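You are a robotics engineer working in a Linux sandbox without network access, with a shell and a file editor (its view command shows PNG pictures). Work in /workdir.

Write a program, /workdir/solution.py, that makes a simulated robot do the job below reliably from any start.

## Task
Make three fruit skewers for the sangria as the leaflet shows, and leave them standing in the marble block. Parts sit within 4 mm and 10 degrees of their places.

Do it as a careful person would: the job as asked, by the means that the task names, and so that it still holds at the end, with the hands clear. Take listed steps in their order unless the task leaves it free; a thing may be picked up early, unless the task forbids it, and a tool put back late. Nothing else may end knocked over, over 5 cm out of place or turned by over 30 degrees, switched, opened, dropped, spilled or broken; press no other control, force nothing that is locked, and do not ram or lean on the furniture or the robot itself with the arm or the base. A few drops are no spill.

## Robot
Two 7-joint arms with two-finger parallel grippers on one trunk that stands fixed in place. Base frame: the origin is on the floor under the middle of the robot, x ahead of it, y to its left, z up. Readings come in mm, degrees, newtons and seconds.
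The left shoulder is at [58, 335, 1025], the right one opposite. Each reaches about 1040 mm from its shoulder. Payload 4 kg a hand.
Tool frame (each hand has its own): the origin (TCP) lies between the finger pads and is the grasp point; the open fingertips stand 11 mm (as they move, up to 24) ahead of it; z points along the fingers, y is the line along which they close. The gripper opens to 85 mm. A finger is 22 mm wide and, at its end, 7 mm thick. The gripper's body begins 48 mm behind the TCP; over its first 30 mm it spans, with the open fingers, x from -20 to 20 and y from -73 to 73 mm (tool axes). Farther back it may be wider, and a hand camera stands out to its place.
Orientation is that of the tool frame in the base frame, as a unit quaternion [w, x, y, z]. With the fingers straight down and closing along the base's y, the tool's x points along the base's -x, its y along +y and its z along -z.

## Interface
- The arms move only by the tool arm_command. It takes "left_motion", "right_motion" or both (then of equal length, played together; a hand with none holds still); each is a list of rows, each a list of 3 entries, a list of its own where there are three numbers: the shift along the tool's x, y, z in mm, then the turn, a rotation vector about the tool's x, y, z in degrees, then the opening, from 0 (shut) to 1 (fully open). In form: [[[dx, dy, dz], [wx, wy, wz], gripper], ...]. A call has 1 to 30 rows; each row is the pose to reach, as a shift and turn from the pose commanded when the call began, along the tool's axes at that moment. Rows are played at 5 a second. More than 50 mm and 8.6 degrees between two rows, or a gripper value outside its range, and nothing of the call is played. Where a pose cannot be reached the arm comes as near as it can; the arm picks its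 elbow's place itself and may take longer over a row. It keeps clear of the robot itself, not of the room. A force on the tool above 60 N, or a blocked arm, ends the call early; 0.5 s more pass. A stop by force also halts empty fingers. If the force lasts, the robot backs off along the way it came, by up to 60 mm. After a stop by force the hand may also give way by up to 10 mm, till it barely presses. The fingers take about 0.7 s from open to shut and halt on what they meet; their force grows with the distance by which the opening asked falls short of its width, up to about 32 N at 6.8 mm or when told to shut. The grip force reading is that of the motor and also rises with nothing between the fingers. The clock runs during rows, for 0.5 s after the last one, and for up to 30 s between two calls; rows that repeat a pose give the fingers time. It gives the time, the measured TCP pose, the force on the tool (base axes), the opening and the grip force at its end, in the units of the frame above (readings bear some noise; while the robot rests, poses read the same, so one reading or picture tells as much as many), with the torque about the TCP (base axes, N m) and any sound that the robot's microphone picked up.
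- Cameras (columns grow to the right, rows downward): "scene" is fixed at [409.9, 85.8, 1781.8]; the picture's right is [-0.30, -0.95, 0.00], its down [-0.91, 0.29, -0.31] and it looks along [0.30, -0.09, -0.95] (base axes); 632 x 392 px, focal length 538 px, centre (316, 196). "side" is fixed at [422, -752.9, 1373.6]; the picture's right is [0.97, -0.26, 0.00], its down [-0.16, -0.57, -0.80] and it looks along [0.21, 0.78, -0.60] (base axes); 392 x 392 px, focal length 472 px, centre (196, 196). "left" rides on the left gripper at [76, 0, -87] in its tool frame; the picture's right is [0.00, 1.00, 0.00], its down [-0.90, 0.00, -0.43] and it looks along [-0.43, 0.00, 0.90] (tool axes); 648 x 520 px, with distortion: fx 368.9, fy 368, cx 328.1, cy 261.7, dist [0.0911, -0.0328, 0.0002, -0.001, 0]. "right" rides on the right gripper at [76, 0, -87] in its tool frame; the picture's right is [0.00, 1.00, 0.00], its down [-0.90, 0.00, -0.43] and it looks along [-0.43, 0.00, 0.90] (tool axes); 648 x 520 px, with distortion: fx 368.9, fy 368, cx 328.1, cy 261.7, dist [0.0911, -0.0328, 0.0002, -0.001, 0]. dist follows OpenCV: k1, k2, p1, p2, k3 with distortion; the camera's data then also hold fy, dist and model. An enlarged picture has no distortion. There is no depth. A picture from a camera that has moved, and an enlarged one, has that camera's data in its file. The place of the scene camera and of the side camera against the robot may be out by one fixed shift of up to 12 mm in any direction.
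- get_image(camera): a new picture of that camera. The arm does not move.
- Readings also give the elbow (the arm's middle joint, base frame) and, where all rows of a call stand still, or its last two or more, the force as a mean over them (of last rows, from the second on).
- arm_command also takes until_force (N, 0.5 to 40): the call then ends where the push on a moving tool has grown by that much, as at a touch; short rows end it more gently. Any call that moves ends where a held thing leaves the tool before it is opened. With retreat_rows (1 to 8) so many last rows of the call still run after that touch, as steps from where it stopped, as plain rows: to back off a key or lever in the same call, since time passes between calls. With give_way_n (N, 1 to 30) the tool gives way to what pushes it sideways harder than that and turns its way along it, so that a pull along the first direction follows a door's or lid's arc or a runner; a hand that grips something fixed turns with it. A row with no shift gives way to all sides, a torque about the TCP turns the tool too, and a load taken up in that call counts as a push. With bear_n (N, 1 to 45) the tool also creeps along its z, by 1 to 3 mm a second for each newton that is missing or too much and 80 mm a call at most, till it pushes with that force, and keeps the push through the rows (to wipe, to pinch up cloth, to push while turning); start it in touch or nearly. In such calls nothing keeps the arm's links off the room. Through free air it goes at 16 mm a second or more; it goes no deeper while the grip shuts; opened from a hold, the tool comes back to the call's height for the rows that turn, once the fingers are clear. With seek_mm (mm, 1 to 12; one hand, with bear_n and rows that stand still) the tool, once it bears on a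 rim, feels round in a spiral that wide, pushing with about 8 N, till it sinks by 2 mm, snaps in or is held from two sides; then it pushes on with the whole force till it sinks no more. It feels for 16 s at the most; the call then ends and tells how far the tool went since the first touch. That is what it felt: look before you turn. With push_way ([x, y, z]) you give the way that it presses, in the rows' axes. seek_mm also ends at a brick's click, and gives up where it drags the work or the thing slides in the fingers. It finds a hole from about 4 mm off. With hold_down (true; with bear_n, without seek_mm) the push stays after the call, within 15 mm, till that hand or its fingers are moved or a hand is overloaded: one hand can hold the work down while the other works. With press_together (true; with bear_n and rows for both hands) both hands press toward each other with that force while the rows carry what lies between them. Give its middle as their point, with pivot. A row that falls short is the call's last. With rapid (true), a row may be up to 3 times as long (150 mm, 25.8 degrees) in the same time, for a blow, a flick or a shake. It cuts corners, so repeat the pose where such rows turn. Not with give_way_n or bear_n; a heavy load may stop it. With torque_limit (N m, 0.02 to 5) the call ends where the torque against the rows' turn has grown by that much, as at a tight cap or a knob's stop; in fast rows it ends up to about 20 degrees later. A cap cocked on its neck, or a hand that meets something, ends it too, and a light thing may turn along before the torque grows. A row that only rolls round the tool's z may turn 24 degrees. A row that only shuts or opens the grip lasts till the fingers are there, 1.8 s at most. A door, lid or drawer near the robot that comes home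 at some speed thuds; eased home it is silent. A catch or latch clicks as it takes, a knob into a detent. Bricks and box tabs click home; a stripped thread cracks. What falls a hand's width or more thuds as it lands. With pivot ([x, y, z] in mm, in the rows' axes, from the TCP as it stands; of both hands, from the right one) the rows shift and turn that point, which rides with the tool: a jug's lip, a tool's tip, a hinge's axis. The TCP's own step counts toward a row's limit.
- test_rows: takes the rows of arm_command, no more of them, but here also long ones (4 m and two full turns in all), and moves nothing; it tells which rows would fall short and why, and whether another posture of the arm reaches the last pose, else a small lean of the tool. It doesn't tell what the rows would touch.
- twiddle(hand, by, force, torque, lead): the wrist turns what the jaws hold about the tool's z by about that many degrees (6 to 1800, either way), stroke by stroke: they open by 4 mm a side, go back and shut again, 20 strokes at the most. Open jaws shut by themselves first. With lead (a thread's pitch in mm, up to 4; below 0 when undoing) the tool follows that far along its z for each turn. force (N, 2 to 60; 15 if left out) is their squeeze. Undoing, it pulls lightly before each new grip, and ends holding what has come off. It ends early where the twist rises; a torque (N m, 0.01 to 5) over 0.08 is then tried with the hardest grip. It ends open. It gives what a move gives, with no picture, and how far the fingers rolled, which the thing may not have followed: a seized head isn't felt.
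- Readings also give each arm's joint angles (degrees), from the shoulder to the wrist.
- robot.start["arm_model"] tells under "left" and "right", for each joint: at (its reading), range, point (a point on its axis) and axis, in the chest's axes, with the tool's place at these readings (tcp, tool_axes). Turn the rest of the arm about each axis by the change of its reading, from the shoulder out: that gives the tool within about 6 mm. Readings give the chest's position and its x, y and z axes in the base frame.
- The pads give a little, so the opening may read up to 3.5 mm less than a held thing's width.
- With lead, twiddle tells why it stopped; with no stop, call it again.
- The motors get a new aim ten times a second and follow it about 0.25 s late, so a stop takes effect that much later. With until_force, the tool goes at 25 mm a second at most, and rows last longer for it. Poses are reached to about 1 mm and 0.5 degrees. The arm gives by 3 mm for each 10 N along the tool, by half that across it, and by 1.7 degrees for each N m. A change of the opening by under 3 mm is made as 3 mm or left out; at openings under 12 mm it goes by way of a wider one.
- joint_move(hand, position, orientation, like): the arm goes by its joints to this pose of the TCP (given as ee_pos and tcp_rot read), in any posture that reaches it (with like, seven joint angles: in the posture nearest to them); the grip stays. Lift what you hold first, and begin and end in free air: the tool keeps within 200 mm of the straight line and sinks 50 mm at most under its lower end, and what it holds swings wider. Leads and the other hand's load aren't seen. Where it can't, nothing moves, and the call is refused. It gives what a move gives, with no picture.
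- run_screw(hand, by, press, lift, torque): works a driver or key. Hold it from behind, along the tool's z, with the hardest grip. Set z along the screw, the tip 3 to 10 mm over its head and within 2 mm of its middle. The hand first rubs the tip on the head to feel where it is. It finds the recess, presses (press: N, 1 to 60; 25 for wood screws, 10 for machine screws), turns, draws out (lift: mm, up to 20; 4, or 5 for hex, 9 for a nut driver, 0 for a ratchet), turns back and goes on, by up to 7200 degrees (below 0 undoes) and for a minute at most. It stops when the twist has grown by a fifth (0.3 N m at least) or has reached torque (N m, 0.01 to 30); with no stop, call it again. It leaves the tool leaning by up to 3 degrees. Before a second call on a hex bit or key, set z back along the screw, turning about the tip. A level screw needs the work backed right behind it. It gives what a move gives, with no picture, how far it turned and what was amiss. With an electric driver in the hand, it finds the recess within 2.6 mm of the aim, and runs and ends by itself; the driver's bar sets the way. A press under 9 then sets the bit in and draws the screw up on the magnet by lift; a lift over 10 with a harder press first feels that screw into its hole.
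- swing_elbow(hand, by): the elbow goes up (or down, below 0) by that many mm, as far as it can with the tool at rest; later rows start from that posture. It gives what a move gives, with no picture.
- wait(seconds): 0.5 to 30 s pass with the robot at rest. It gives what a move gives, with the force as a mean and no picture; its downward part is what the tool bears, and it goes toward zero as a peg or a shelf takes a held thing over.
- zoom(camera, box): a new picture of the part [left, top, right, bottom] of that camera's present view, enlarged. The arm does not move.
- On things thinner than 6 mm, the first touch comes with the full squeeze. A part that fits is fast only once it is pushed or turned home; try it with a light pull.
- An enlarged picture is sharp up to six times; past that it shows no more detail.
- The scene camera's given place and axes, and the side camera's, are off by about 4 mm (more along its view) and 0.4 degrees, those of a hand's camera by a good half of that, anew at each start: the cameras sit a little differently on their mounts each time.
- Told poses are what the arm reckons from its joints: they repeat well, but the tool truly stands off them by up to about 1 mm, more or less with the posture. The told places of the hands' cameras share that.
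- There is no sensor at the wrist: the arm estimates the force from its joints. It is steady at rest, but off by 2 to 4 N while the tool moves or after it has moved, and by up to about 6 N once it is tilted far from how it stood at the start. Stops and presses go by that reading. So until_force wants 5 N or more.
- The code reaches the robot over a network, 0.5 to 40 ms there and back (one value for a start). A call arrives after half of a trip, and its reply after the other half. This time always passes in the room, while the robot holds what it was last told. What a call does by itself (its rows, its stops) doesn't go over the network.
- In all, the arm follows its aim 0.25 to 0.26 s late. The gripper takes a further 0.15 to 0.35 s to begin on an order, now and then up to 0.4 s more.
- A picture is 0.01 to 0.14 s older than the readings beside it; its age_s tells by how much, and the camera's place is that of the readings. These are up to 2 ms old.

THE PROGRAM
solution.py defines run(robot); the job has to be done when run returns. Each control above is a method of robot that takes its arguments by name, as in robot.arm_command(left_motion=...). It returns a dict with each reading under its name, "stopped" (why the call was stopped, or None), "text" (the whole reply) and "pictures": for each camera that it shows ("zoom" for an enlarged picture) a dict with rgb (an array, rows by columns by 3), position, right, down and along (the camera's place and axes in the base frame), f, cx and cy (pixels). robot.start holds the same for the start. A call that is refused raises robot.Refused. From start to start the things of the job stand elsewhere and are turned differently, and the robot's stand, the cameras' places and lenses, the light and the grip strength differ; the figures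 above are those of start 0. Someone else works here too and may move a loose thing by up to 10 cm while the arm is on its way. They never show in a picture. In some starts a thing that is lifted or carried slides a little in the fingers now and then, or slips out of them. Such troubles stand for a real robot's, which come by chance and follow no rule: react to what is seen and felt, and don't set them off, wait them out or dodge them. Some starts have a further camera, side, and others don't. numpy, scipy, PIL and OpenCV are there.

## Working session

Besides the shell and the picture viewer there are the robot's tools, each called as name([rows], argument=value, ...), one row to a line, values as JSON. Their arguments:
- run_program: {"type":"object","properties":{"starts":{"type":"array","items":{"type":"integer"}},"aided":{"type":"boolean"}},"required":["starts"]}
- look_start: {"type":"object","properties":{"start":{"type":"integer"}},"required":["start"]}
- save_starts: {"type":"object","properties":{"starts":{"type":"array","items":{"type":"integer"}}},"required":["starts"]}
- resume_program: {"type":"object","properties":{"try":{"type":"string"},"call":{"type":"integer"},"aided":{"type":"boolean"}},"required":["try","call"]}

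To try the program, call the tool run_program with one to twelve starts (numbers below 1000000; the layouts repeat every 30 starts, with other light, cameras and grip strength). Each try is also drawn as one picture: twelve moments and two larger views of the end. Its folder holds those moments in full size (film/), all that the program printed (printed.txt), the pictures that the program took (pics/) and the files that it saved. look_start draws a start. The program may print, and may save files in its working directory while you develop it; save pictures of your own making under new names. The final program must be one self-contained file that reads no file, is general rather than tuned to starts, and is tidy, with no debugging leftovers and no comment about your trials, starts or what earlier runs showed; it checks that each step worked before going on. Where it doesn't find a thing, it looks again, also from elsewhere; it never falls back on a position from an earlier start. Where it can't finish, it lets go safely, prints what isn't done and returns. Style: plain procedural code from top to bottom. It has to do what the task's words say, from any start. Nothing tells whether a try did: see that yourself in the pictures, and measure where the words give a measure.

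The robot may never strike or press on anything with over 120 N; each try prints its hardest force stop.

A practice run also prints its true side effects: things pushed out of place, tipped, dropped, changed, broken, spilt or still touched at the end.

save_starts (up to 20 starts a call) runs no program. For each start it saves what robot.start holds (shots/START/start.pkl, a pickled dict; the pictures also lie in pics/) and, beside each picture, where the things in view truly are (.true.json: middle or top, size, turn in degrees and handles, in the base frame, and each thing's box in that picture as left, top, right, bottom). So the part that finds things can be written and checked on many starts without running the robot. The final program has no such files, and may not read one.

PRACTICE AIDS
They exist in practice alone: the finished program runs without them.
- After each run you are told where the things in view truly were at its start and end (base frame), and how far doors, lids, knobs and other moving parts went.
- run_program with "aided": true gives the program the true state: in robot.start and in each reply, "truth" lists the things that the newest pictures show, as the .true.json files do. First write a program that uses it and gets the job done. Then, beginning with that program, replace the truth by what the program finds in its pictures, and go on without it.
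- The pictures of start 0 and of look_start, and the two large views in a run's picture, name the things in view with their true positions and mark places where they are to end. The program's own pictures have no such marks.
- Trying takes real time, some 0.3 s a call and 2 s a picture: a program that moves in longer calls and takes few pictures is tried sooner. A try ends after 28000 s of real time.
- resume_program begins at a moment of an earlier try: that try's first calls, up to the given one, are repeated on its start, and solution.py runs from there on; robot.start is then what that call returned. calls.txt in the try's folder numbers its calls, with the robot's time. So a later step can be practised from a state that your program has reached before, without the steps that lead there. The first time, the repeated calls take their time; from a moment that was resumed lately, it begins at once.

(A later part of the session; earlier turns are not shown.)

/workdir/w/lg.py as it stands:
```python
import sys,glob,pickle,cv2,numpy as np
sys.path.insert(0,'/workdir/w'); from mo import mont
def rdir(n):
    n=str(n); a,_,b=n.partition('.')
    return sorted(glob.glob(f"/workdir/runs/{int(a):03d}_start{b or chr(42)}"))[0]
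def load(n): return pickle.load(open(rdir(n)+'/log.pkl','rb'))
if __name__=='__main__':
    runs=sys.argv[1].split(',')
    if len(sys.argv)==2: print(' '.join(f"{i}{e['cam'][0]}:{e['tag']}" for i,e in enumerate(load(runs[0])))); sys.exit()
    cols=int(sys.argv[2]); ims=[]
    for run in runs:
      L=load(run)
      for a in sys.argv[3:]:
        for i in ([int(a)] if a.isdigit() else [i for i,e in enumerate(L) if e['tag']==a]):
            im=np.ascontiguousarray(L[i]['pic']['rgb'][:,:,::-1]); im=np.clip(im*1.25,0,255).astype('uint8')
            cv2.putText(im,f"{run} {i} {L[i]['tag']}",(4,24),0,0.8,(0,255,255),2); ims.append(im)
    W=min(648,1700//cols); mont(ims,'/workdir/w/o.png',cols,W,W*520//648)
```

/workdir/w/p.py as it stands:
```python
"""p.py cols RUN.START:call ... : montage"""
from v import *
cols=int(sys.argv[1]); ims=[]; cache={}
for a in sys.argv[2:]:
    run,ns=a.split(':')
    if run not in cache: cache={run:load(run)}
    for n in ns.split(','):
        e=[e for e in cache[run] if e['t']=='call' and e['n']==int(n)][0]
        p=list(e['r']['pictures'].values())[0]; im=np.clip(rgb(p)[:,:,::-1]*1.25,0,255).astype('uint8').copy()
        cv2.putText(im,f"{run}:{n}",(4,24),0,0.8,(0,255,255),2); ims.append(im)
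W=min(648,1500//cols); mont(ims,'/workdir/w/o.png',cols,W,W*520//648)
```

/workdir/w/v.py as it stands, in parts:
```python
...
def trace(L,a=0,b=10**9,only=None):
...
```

run_program(starts=[0,1,5,6], aided=true)

```text
start 0: the program ran to its end; ended at 673 s after 411 calls; force stops 0; side effects: none; picture: runs/012_start0/film.png
truly, at the start (base frame, mm): marble block middle [756.0, 5.0, 759.0], turned -83.0 degrees; bamboo skewer middle [573.0, -12.0, 748.0], turned 84.0 degrees; orange wheel middle [774.0, -240.0, 755.0], turned 45.0 degrees; melon ball middle [604.0, 325.0, 761.0], turned 151.0 degrees; lemon wheel middle [775.0, 310.0, 755.0], turned -20.0 degrees; cored strawberry middle [611.0, -350.0, 764.0], turned -105.0 degrees; bamboo skewer middle [630.0, -41.0, 748.0], turned -85.0 degrees; orange wheel middle [598.0, -255.0, 755.0], turned -5.0 degrees; melon ball middle [687.0, 319.0, 761.0], turned -43.0 degrees; lemon wheel middle [681.0, 221.0, 755.0], turned -86.0 degrees; cored strawberry middle [598.0, 232.0, 764.0], turned 130.0 degrees; bamboo skewer middle [672.0, -12.0, 748.0], turned 92.0 degrees; orange wheel middle [695.0, -342.0, 755.0], turned -20.0 degrees; melon ball middle [767.0, 218.0, 761.0], turned 103.0 degrees; lemon wheel middle [689.0, -251.0, 755.0], turned 83.0 degrees; cored strawberry middle [781.0, -341.0, 764.0], turned -110.0 degrees
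truly, at the end (base frame, mm): marble block middle [756.0, 5.0, 759.0], turned -83.0 degrees; bamboo skewer middle [766.0, -73.0, 840.0], turned 7.0 degrees; orange wheel middle [748.0, 83.0, 824.0], turned 3.0 degrees; melon ball middle [747.0, 81.0, 842.0], turned -153.0 degrees; lemon wheel middle [747.0, 83.0, 861.0], turned 37.0 degrees; cored strawberry middle [766.0, -74.0, 882.0], turned -149.0 degrees; bamboo skewer middle [756.0, 5.0, 840.0], turned 6.0 degrees; orange wheel middle [757.0, 5.0, 824.0], turned -47.0 degrees; melon ball middle [755.0, 5.0, 842.0], turned 14.0 degrees; lemon wheel middle [756.0, 5.0, 861.0], turned -29.0 degrees; cored strawberry middle [747.0, 83.0, 882.0], turned -172.0 degrees; bamboo skewer middle [747.0, 82.0, 840.0], turned 7.0 degrees; orange wheel middle [767.0, -73.0, 824.0], turned -63.0 degrees; melon ball middle [765.0, -73.0, 842.0], turned 160.0 degrees; lemon wheel middle [766.0, -73.0, 861.0], turned 40.0 degrees; cored strawberry middle [757.0, 5.0, 882.0], turned -154.0 degrees
Skewer 1: done
Skewer 2: done
Skewer 3: done
calls 411 real 422

start 1: the program ran to its end; ended at 821 s after 509 calls; force stops 0; side effects: none; picture: runs/012_start1/film.png
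truly, at the start (base frame, mm): marble block middle [749.0, -27.0, 759.0], turned -89.0 degrees; bamboo skewer middle [584.0, -24.0, 748.0], turned 90.0 degrees; orange wheel middle [763.0, -249.0, 755.0], turned 39.0 degrees; melon ball middle [606.0, 301.0, 761.0], turned 151.0 degrees; lemon wheel middle [777.0, 289.0, 755.0], turned -19.0 degrees; cored strawberry middle [590.0, -341.0, 764.0], turned -111.0 degrees; bamboo skewer middle [631.0, 35.0, 748.0], turned -95.0 degrees; orange wheel middle [587.0, -245.0, 755.0], turned -11.0 degrees; melon ball middle [689.0, 297.0, 761.0], turned -43.0 degrees; lemon wheel middle [684.0, 198.0, 755.0], turned -85.0 degrees; cored strawberry middle [601.0, 208.0, 764.0], turned 131.0 degrees; bamboo skewer middle [681.0, 10.0, 748.0], turned 86.0 degrees; orange wheel middle [675.0, -342.0, 755.0], turned -26.0 degrees; melon ball middle [770.0, 196.0, 761.0], turned 104.0 degrees; lemon wheel middle [678.0, -251.0, 755.0], turned 77.0 degrees; cored strawberry middle [759.0, -350.0, 764.0], turned -116.0 degrees
truly, at the end (base frame, mm): marble block middle [749.0, -27.0, 759.0], turned -89.0 degrees; bamboo skewer middle [749.0, -28.0, 840.0], turned 1.0 degrees; orange wheel middle [748.0, -28.0, 824.0], turned 26.0 degrees; melon ball middle [747.0, 49.0, 842.0], turned -158.0 degrees; lemon wheel middle [747.0, 49.0, 861.0], turned 30.0 degrees; cored strawberry middle [749.0, -27.0, 882.0], turned -160.0 degrees; bamboo skewer middle [747.0, 50.0, 840.0], turned 1.0 degrees; orange wheel middle [748.0, 50.0, 824.0], turned -59.0 degrees; melon ball middle [748.0, -28.0, 842.0], turned 17.0 degrees; lemon wheel middle [749.0, -28.0, 861.0], turned -23.0 degrees; cored strawberry middle [746.0, 50.0, 882.0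], turned -178.0 degrees; bamboo skewer middle [751.0, -106.0, 840.0], turned 1.0 degrees; orange wheel middle [751.0, -107.0, 824.0], turned -76.0 degrees; melon ball middle [751.0, -106.0, 842.0], turned 156.0 degrees; lemon wheel middle [751.0, -106.0, 861.0], turned 28.0 degrees; cored strawberry middle [751.0, -106.0, 882.0], turned -92.0 degrees
Setback with the skewer for socket 3: the arm fell short of a pose.
Setback with the orange for socket 2: the orange slipped out of the fingers.
Setback with the strawberry for socket 3: the strawberry slipped out of the fingers.
Skewer 1: done
Skewer 2: done
Skewer 3: done
calls 509 real 533

start 5: the program ran to its end; ended at 672 s after 426 calls; force stops 0; side effects: none; picture: runs/012_start5/film.png
truly, at the start (base frame, mm): marble block middle [761.0, -6.0, 759.0], turned -97.0 degrees; bamboo skewer middle [571.0, 22.0, 748.0], turned 104.0 degrees; orange wheel middle [773.0, -223.0, 755.0], turned 39.0 degrees; melon ball middle [604.0, 314.0, 761.0], turned 150.0 degrees; lemon wheel middle [775.0, 298.0, 755.0], turned -20.0 degrees; cored strawberry middle [599.0, -313.0, 764.0], turned -112.0 degrees; bamboo skewer middle [626.0, 18.0, 748.0], turned -92.0 degrees; orange wheel middle [598.0, -217.0, 755.0], turned -12.0 degrees; melon ball middle [687.0, 308.0, 761.0], turned -44.0 degrees; lemon wheel middle [680.0, 209.0, 755.0], turned -86.0 degrees; cored strawberry middle [598.0, 221.0, 764.0], turned 130.0 degrees; bamboo skewer middle [683.0, 18.0, 748.0], turned 88.0 degrees; orange wheel middle [684.0, -315.0, 755.0], turned -27.0 degrees; melon ball middle [766.0, 205.0, 761.0], turned 103.0 degrees; lemon wheel middle [688.0, -224.0, 755.0], turned 77.0 degrees;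 cored strawberry middle [769.0, -324.0, 764.0], turned -116.0 degrees
truly, at the end (base frame, mm): marble block middle [761.0, -6.0, 759.0], turned -97.0 degrees; bamboo skewer middle [753.0, -83.0, 840.0], turned -7.0 degrees; orange wheel middle [753.0, -83.0, 824.0], turned -18.0 degrees; melon ball middle [761.0, -6.0, 842.0], turned -164.0 degrees; lemon wheel middle [771.0, 72.0, 861.0], turned 22.0 degrees; cored strawberry middle [762.0, -5.0, 882.0], turned -169.0 degrees; bamboo skewer middle [762.0, -5.0, 840.0], turned -7.0 degrees; orange wheel middle [770.0, 72.0, 824.0], turned -68.0 degrees; melon ball middle [770.0, 72.0, 842.0], turned 19.0 degrees; lemon wheel middle [761.0, -5.0, 861.0], turned -44.0 degrees; cored strawberry middle [770.0, 73.0, 882.0], turned 171.0 degrees; bamboo skewer middle [771.0, 72.0, 840.0], turned -6.0 degrees; orange wheel middle [761.0, -6.0, 824.0], turned -85.0 degrees; melon ball middle [752.0, -83.0, 842.0], turned 147.0 degrees; lemon wheel middle [753.0, -83.0, 861.0], turned 19.0 degrees; cored strawberry middle [753.0, -83.0, 882.0], turned -172.0 degrees
Setback with the orange for socket 2: the arm fell short of a pose.
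Skewer 1: done
Skewer 2: done
Skewer 3: done
calls 426 real 425

start 6: the program ran to its end; ended at 636 s after 407 calls; force stops 0; side effects: none; picture: runs/012_start6/film.png
truly, at the start (base frame, mm): marble block middle [759.0, 28.0, 759.0], turned -97.0 degrees; bamboo skewer middle [568.0, -27.0, 748.0], turned 88.0 degrees; orange wheel middle [776.0, -226.0, 755.0], turned 44.0 degrees; melon ball middle [608.0, 338.0, 761.0], turned 152.0 degrees; lemon wheel middle [779.0, 326.0, 755.0], turned -19.0 degrees; cored strawberry middle [611.0, -332.0, 764.0], turned -106.0 degrees; bamboo skewer middle [614.0, 49.0, 748.0], turned -92.0 degrees; orange wheel middle [601.0, -237.0, 755.0], turned -6.0 degrees; melon ball middle [691.0, 334.0, 761.0], turned -42.0 degrees; lemon wheel middle [687.0, 235.0, 755.0], turned -85.0 degrees; cored strawberry middle [604.0, 245.0, 764.0], turned 131.0 degrees; bamboo skewer middle [656.0, 39.0, 748.0], turned 89.0 degrees; orange wheel middle [696.0, -326.0, 755.0], turned -21.0 degrees; melon ball middle [773.0, 234.0, 761.0], turned 104.0 degrees; lemon wheel middle [691.0, -235.0, 755.0], turned 82.0 degrees; cored strawberry middle [781.0, -327.0, 764.0], turned -111.0 degrees
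truly, at the end (base frame, mm): marble block middle [759.0, 29.0, 759.0], turned -97.0 degrees; bamboo skewer middle [750.0, -49.0, 840.0], turned -7.0 degrees; orange wheel middle [768.0, 107.0, 824.0], turned -15.0 degrees; melon ball middle [767.0, 107.0, 842.0], turned -166.0 degrees; lemon wheel middle [767.0, 107.0, 861.0], turned 23.0 degrees; cored strawberry middle [750.0, -48.0, 882.0], turned -163.0 degrees; bamboo skewer middle [758.0, 29.0, 840.0], turned -7.0 degrees; orange wheel middle [758.0, 30.0, 824.0], turned -61.0 degrees; melon ball middle [758.0, 29.0, 842.0], turned 1.0 degrees; lemon wheel middle [758.0, 29.0, 861.0], turned -42.0 degrees; cored strawberry middle [767.0, 107.0, 882.0], turned 175.0 degrees; bamboo skewer middle [768.0, 106.0, 840.0], turned -7.0 degrees; orange wheel middle [751.0, -48.0, 824.0], turned -78.0 degrees; melon ball middle [750.0, -48.0, 842.0], turned 154.0 degrees; lemon wheel middle [751.0, -49.0, 861.0], turned 25.0 degrees; cored strawberry middle [758.0, 29.0, 882.0], turned -168.0 degrees
Skewer 1: done
Skewer 2: done
Skewer 3: done
calls 407 real 416
```

```bash
cd /workdir/w; timeout 500 python3 s.py 12
```

```text
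12.0 calls 411 minq {'calibrate': 0.77, 'fit_block': 0.74, 'fit_handle': 0.72, 'aim_at_socket': 0.53, 'fit_pin': 0.8, 'fit_bore': 0.64} {'pick': 15, 'scan': 34, 'aim_at_socket': 6, 'aim_at_pin': 12, 'fit_bore': 24, 'joint_move': 8}
    
12.1 calls 509 minq {'calibrate': 0.73, 'fit_block': 0.12, 'fit_handle': 0.75, 'aim_at_socket': 0.39, 'fit_pin': 0.36, 'fit_bore': 0.63} {'pick': 17, 'scan': 52, 'aim_at_socket': 6, 'aim_at_pin': 12, 'fit_bore': 29, 'joint_move': 8}
    reach@65 notinplace@68 152:stopped in row 3 (right hand): the held thing left the tool; the comma thud@152 notinplace@155 fit_pin-None@239 fit_pin-None@325 fit_pin-None@355 465:stopped in row 6 (right hand): the held thing left the tool; the comma thud@465 notinplace@468 fit_block-None@475 fit_block-None@475 fit_block-None@481 fit_block-None@481
12.1 23 48s (+6) stand_skewer/travel/move skewer moved in hand [-3.6 -4.9 -2.2] tilt 1 op 16.0 
12.1 152 248s (+8) thread_fruit/move orange moved in hand [  65.3   78.6 -117.2] tilt 0 op 18.1 stopped in row 3 (right hand): the held 
12.1 154 251s (+11) in_place/travel/move orange moved in hand [-1.3  0.2 77.2] tilt 0 op 0.0 
12.1 156 254s (+14) survey/use/park/travel/move orange moved in hand [ 113.1 -113.6 -156.6] tilt 0 op 0.0 
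12.1 182 309s (+4) thread_fruit/travel/move orange moved in hand [-5.7  0.1 -1.7] tilt 0 op 50.4 
12.1 187 314s (+9) thread_fruit/aim_at_pin/move orange moved in hand [2.6 1.2 0.9] tilt 0 op 50.4 
12.1 236 399s (+4) thread_fruit/travel/move melon moved in hand [-3.9 -3.3  0.1] tilt 1 op 28.4 
12.1 266 440s (+6) thread_fruit/travel/move melon moved in hand [-4.2 -3.   0.6] tilt 1 op 28.4 
12.1 294 483s (+6) thread_fruit/travel/move melon moved in hand [-4.5 -2.   1.7] tilt 0 op 28.8 
12.1 322 524s (+6) thread_fruit/travel/move lemon moved in hand [-2.7 -3.   1.7] tilt 1 op 41.6 
12.1 352 566s (+6) thread_fruit/travel/move lemon moved in hand [-3.6 -1.4  0.9] tilt 1 op 42.0 
12.1 409 659s (+3) thread_fruit/travel/move strawberry moved in hand [-4.7 -3.5  0. ] tilt 1 op 30.8 
12.1 465 745s (+7) thread_fruit/move strawberry moved in hand [113.5  80.5 -59.9] tilt 0 op 0.0 stopped in row 6 (right hand): the held 
12.1 467 747s (+9) in_place/travel/move strawberry moved in hand [-31.2  -0.9   9.9] tilt 0 op 0.0 
12.1 469 751s (+12) survey/use/park/travel/move strawberry moved in hand [  58.6  117.1 -165.4] tilt 0 op 0.0 
12.1 492 799s (+3) thread_fruit/travel/move strawberry moved in hand [-6.   5.7 -5.1] tilt 1 op 30.4 
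12.5 calls 426 minq {'calibrate': 0.75, 'fit_block': 0.6, 'fit_handle': 0.68, 'aim_at_socket': 0.38, 'fit_pin': 0.81, 'fit_bore': 0.67} {'pick': 15, 'scan': 39, 'aim_at_socket': 6, 'aim_at_pin': 12, 'fit_bore': 24, 'joint_move': 5}
    reach@116 notinplace@119
12.6 calls 407 minq {'calibrate': 0.76, 'fit_block': 0.74, 'fit_handle': 0.74, 'aim_at_socket': 0.44, 'fit_pin': 0.83, 'fit_bore': 0.68} {'pick': 15, 'scan': 34, 'aim_at_socket': 6, 'aim_at_pin': 12, 'fit_bore': 24, 'joint_move': 4}
    
12.6 125 218s (+4) thread_fruit/travel/move orange moved in hand [-0.7 -0.3 -3.9] tilt 1 op 48.6 
```

View /workdir/runs/012_start1/film.png

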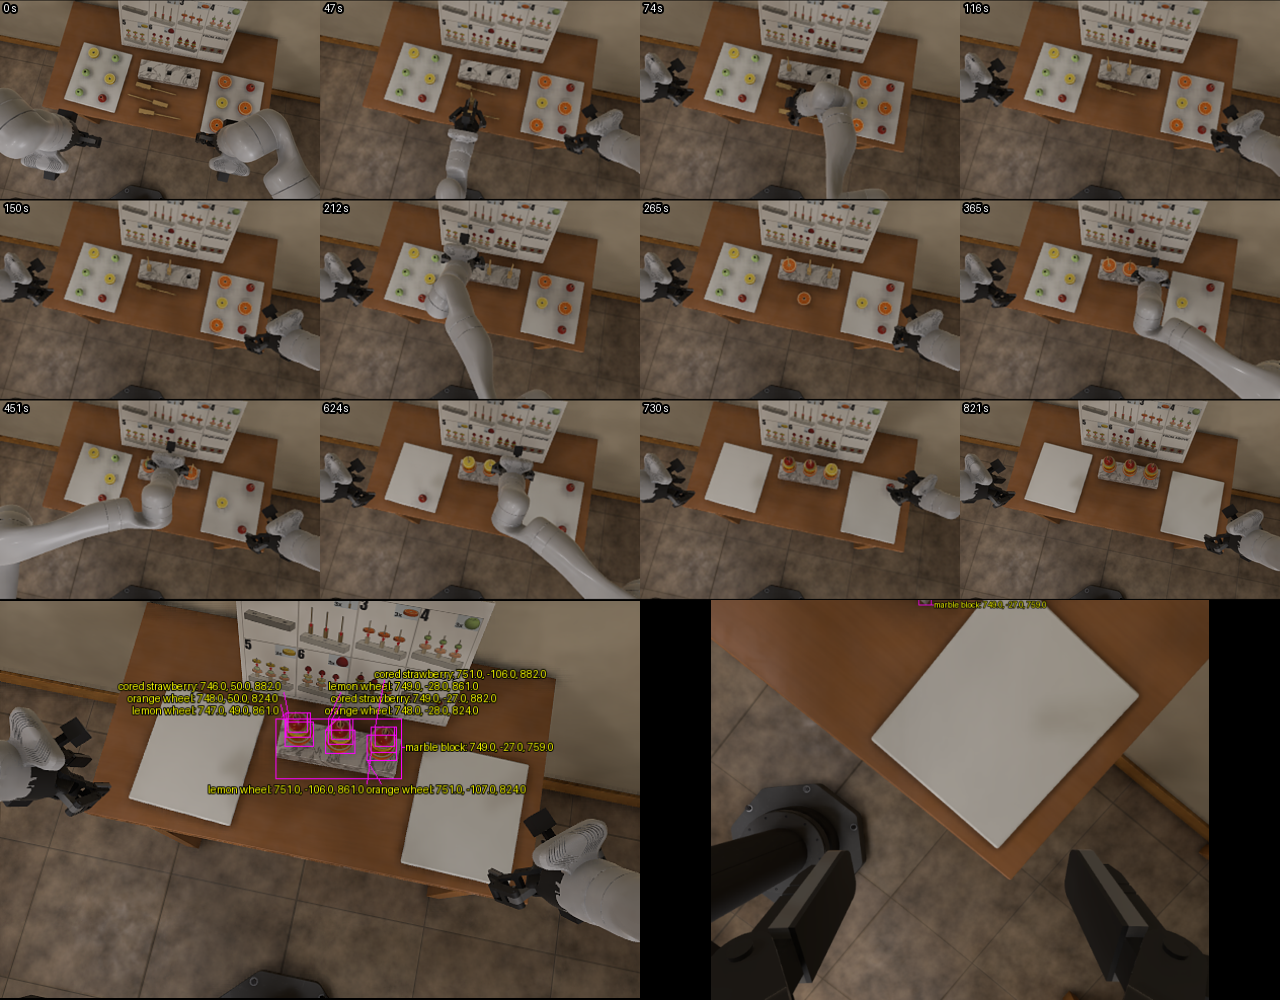

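```bash
cd /workdir/w; python3 - <<'E'
from v import *
for run,ns in(('12.1',(62,63,64,65)),('12.5',(113,114,115,116))):
    L=load(run); trace(L,ns[0],ns[-1])
    for e in L:
        if e['t']=='call' and e['n'] in ns and e['name']=='arm_command':
            r=e['r']; print(e['n'],r['left_joint angles'],r['right_joint angles'],[l[:400] for l in r['text'].split('\n') if 'reach' in l])
E
python3 v.py 12.1 469 482 fit_edges,fit_block; python3 v.py 12.1 239 241 fit_edges,fit_pin;  python3 p.py 3 12.1:475,481,239,325,355,241
```

```text
62 104s in_place/travel/move r 3 [643.  -28.6 857.8] [ 1.  55.5] op 29.5 F [ 0.6 -0.4 -0.5] 
63 in_place/look get_image right
    63 in_place < add_part (skewer, 1) -> True  
    63 choose_grasp < reach_for (skewer) -> {thing:{kind:skewer, at:[689.  63. 740.], yaw:265.50}, hand:right, angles:[-94.5 -22. ], position:[687.3  41.2 767.2], opening:30}  
64 105s pick/reach_for/travel/move r 3 [644.4 -29.7 960.1] [ 1.  55.3] op 29.5 F [ 2.8 -0.3 -0.9] 
65 108s pick/reach_for/travel/move r 17 [668.9  12.5 958.9] [-56.    9.5] op 29.5 F [-0.8  1.3  0.6] 
62 [-8.9, 19.3, 0.7, 95.4, -19.1, 53.7, 59.3] [78.4, 61.8, 59.6, 108.8, 24.1, -13.5, -82.6] []
64 [-8.9, 19.3, 0.7, 95.4, -19.1, 53.7, 59.3] [77.1, 44.7, 56.3, 106.1, 30.7, -0.8, -75.9] []
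65 [-8.9, 19.3, 0.7, 95.4, -19.1, 53.7, 59.3] [33.8, 69.8, 19.6, 2.1, -9.4, 107.6, -86.1] ['right hand out of reach, approached as far as the arm can: row 11 (row 11: joint 4 at its end (1 is at the shoulder); short by 5.0 mm and 6.0 degrees)']
113 192s in_place/travel/move r 4 [666.9  85.2 858.2] [-6.5 55.1] op 68.0 F [-1.8  0.2  1.5] 
114 in_place/look get_image right
    114 in_place < add_part (orange, 0) -> True  
    114 choose_grasp < reach_for (orange) -> {thing:{kind:orange, at:[ 771. -223.  749.], yaw:0.00}, hand:right, angles:[50 40], position:[ 766.9 -227.9  772.7], opening:68}  
115 193s pick/reach_for/travel/move r 3 [666.6  84.7 960.3] [-6.5 55. ] op 68.0 F [-2.2  0.2  0.1] 
116 197s pick/reach_for/travel/move r 9 [ 755.5 -194.6  959.5] [43.9 41.9] op 68.0 F [-0.5 -1.  -0.1] 
113 [-9.3, 19.2, -0.1, 95.5, -18.6, 53.3, 58.9] [27.4, 67.3, -49.4, 78.7, -67.7, -75.8, 62.0] []
115 [-9.3, 19.2, -0.1, 95.5, -18.6, 53.3, 58.9] [26.0, 59.0, -54.2, 75.8, -75.0, -78.0, 72.5] []
116 [-9.4, 19.2, -0.1, 95.5, -18.6, 53.3, 58.9] [-30.6, 84.7, -110.7, 78.0, -87.5, -69.5, 175.4] ['right hand out of reach, approached as far as the arm can: row 9 (row 9: joint 7 at its end (1 is at the shoulder); short by 35.0 mm and 6.0 degrees)']
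    475 fit_edges < fit_block ((851.00, 78.00, 778.00, 6.00), (10, 10, 8, 3)) -> ([841.3  73.  768.3   6.3], 0.12)  
    475 fit_block < find_block () -> None  
    475 fit_edges < fit_block ((851.00, -114.00, 778.00, -6.00), (10, 10, 8, 3)) -> ([ 860.5 -108.8  780.4   -6.3], 0.15)  
    475 fit_block < find_block () -> None  
    475 fit_edges < fit_block ((748.00, -26.00, 778.00, 0.00), (10, 10, 8, 3)) -> ([752.4 -25.5 776.5   1.2], 0.56)  
    475 fit_block < find_block () -> {top:[752.4 -25.5 776.5], yaw:1.20}  
    481 fit_edges < fit_block ((840.00, -116.00, 778.00, -3.00), (10, 10, 8, 3)) -> ([ 831.9 -120.7  772.5    1. ], 0.13)  
    481 fit_block < find_block () -> None  
    481 fit_edges < fit_block ((848.00, 74.00, 778.00, 6.00), (10, 10, 8, 3)) -> ([859.5  63.4 784.    9.2], 0.13)  
    481 fit_block < find_block () -> None  
    481 fit_edges < fit_block ((745.00, -28.00, 778.00, 0.00), (10, 10, 8, 3)) -> ([748.8 -26.1 777.    0.5], 0.58)  
    481 fit_block < find_block () -> {top:[748.8 -26.1 777. ], yaw:0.49}  
    239 fit_edges < fit_pin ((0, 0), (8, 8)) -> ([3.7 6.2], 0.37)  
    239 fit_pin < thread_fruit ([749.8  52.2 923. ], 1.24) -> None  
    241 fit_edges < fit_pin ((0, 0), (8, 8)) -> ([-5.4  4.1], 0.94)  
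    241 fit_pin < thread_fruit ([749.8  52.2 923. ], 1.24) -> [744.4  56.3 923. ]  
```

View /workdir/w/o.png

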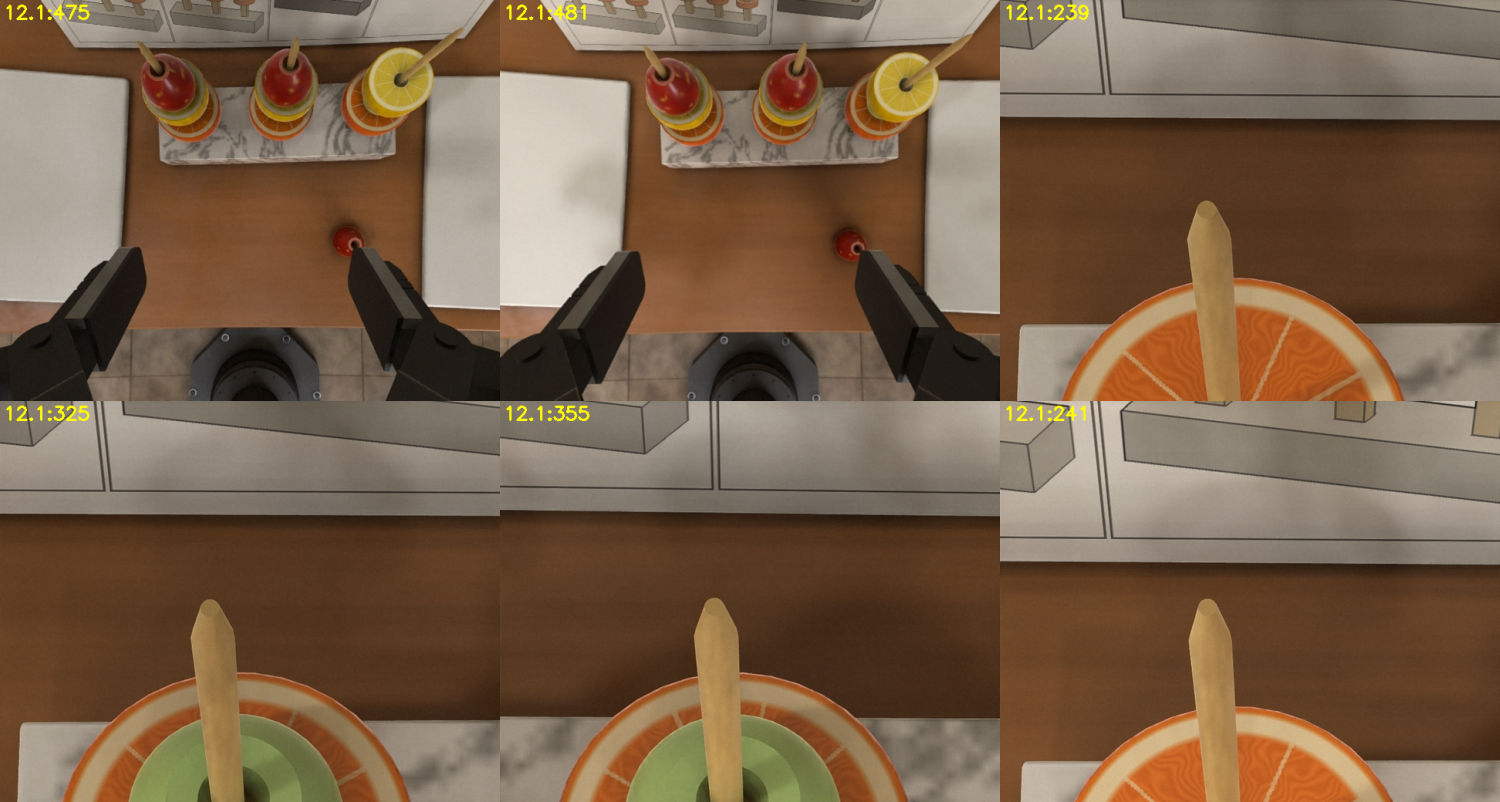

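```bash
cd /workdir/w; cat > j.py <<'E'
from v import *
import collections,glob
np.set_printoptions(precision=0)
D=collections.defaultdict(list)
for r in sys.argv[1].split(','):
  for d in sorted(glob.glob(f'/workdir/runs/{int(r):03d}_start*')):
    L=load(r+'.'+d.split('start')[1]); rng=np.array([j['range'] for j in L[0]['r']['arm_model']['left']['joints']]) if 'joints' in L[0]['r']['arm_model']['left'] else None
    for e in L:
        if e['t']=='call' and e['name']=='arm_command':
            h='left' if 'left_motion' in e['kw'] else 'right'
            st=[s for s in e['stack'] if s not in('g','command','add_part','call')]
            D[h,st[0]].append(e['r'][h+'_joint angles'])
print(rng.T if rng is not None else L[0]['r']['arm_model']['left'])
for k,v in sorted(D.items()): print(k,len(v),np.min(v,0),np.max(v,0))
E
python3 j.py 11,12
```

```text
{'at': [-6.58, 26.62, -37.36, 78.47, 16.04, 80.21, 149.43], 'range': [[-175.0, 175.0], [-126.0, 126.0], [-175.0, 175.0], [2.0, 145.0], [-175.0, 175.0], [-117.0, 117.0], [-175.0, 175.0]], 'point': [[60.0, 330.0, -128.4], [59.4, 335.3, 0.0], [152.3, 352.5, 188.1], [243.1, 357.8, 377.9], [417.1, 248.1, 344.2], [507.0, 194.9, 326.1], [506.9, 194.8, 158.7]], 'axis': [[0.0, 0.0, -1.0], [-0.1146, 0.9934, 0.0], [0.4451, 0.0514, 0.894], [0.4479, 0.8518, -0.2719], [0.8488, -0.5006, -0.1702], [0.5081, 0.8613, 0.0003], [0.0, 0.0004, -1.0]], 'slides': [False, False, False, False, False, False, False], 'tcp': [506.9, 194.8, 16.6], 'tool_axes': [[-1.0, -0.0005, 0.0], [-0.0005, 1.0, 0.0004], [0.0, 0.0004, -1.0]]}
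('left', 'in_place') 37 [ -11.   40.  -63.   80. -110.  -84.  -96.] [ 87.  71.  75. 116.  36.  24.  63.]
('left', 'park') 1 [ -2.  19.  10.  96. -23.  54.  63.] [ -2.  19.  10.  96. -23.  54.  63.]
('left', 'pick') 284 [ -54.   19. -108.   10. -122.  -85. -104.] [ 35.  72.  68. 117. 138. 102. 176.]
('left', 'recover') 1 [ 87.  71.  75.  84. -52.  24. -21.] [ 87.  71.  75.  84. -52.  24. -21.]
('left', 'stand_skewer') 45 [  70.   75.   63.   87.   -4.  -48. -112.] [ 96.  91.  78. 128.  28.  -1. -70.]
('left', 'survey') 31 [-39.  19. -42.  72. -19.  39. -52.] [49. 40. 23. 96. 28. 54. 60.]
('left', 'thread_fruit') 384 [ -47.   32.  -71.   45. -126.  -76.  -22.] [ 82.  73.  77. 110.  17.  56. 128.]
('right', 'in_place') 42 [  -6.   44.  -88.   72.  -84. -105. -148.] [ 84.  89.  81. 118. 112.  42.  77.]
('right', 'park') 9 [ -54.   20. -115.   94. -122.  -92.   43.] [-19.  71. -13.  95.   0.  53. 176.]
('right', 'pick') 313 [ -54.   19. -111.    2. -122.  -98. -118.] [ 77.  85.  92. 117. 157. 108. 176.]
('right', 'recover') 8 [ -30.   46. -111.    2.  -88.  -88. -167.] [ 73.  85.  75. 112. 118. 107. 176.]
('right', 'stand_skewer') 92 [  32.   54.   -1.   35.  -39.  -45. -174.] [ 96.  95.  83. 127. 130.  81. -68.]
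('right', 'survey') 26 [ -54.   19. -122.   73. -121. -100.  -86.] [ 48.  76.  86.  97. 118.  59. 176.]
('right', 'thread_fruit') 332 [ -49.   35.  -73.   32. -123. -100. -168.] [ 81.  74.  87. 109. 120.  50. 114.]
```

```bash
cd /workdir; ls; ls w; wc -l w/main.py; cat mk.sh 2>/dev/null; cat w/mk.sh 2>/dev/null; cat w/dbg.py
```

```text
mk.sh
pics
runs
shots
solution.py
start0
w
col.py
core.py
dbg.py
e1.py
e2.py
e3.py
e4.py
fg.py
h.py
j.py
lg.py
lib0.py
lib1.py
m0.png
m12.png
m18.png
m6.png
main.py
main_v1.py
me.py
me2.py
mo.py
mont.py
o.png
o1.png
o2.png
o3.png
p.py
rp.py
s.py
t1.py
t2.py
t3.py
t4.py
tb.py
tf.py
ts.py
v.py
893 w/main.py
cd /workdir; cat w/main.py w/dbg.py > solution.py; python3 -c "
import ast;ast.parse(open('/workdir/solution.py').read())"; python3 -m pyflakes solution.py 2>/dev/null


# ======== practice-only logging ========
import pickle, traceback, sys, time as _time
LOG = []
class _Spy:
    def __init__(s, robot): s._r = robot; s.start = robot.start; s.Refused = robot.Refused; s.n = 0
    def __getattr__(s, name):
        f = getattr(s._r, name)
        def call(**kw):
            s.n += 1
            if HOOK: HOOK(s, name, kw)
            try: r = f(**kw)
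            except s._r.Refused as e:
                LOG.append(dict(t='refused', name=name, kw=kw, why=str(e))); raise
            st = []; fr = sys._getframe(1)
            while fr and fr.f_code.co_name != 'run': st.append(fr.f_code.co_name); fr = fr.f_back
            e = {k: v for k, v in r.items() if k != 'pictures'}
            e['pictures'] = {c: dict(p, rgb=cv2.imencode('.png', np.asarray(p['rgb']))[1]) for c, p in r.get('pictures', {}).items()}
            LOG.append(dict(t='call', n=s.n, name=name, kw=kw, r=e, stack=st[::-1]))
            return r
        return call
HOOK = None
def _wrap(name):
    f = globals()[name]
    def g(*a, **k):
        out = f(*a, **k)
        job = a[0] if hasattr(a[0], 'robot') else None
        keep = [x for x in a if isinstance(x, (str, int, float, tuple)) or (isinstance(x, np.ndarray) and x.size < 10)]
        LOG.append(pickle.loads(pickle.dumps(dict(t='fn', name=name, by=sys._getframe(1).f_code.co_name, args=keep, out=out,
                   load=job and job.load and (job.load.kind, job.load.foot), things=job and name == 'scan' and job.things, cams=job and name == 'calibrate' and job.cameras))))
        return out
    globals()[name] = g
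for _n in 'fit_handle fit_pin handle_is_in fit_edges fit_block find_tip fit_bore lower reach_for aim_at_socket aim_at_pin in_place pick calibrate scan choose_grasp'.split(): _wrap(_n)
MAXSET = 4
_recover = recover
def recover(job):
    if sys._getframe(1).f_code.co_name == 'add_part':
        job.setbacks = getattr(job, 'setbacks', 0) + 1
        if job.setbacks >= MAXSET: raise KeyError('enough setbacks')
    _recover(job)
_run = run
def run(robot):
    t0 = _time.time(); spy = _Spy(robot)
    LOG.append(dict(t='start', r={k: v for k, v in robot.start.items()}))
    try: _run(spy)
    except Exception: traceback.print_exc(file=sys.stdout)
    finally:
        pickle.dump(LOG, open('log.pkl', 'wb')); print('calls', spy.n, 'real', round(_time.time() - t0))
```

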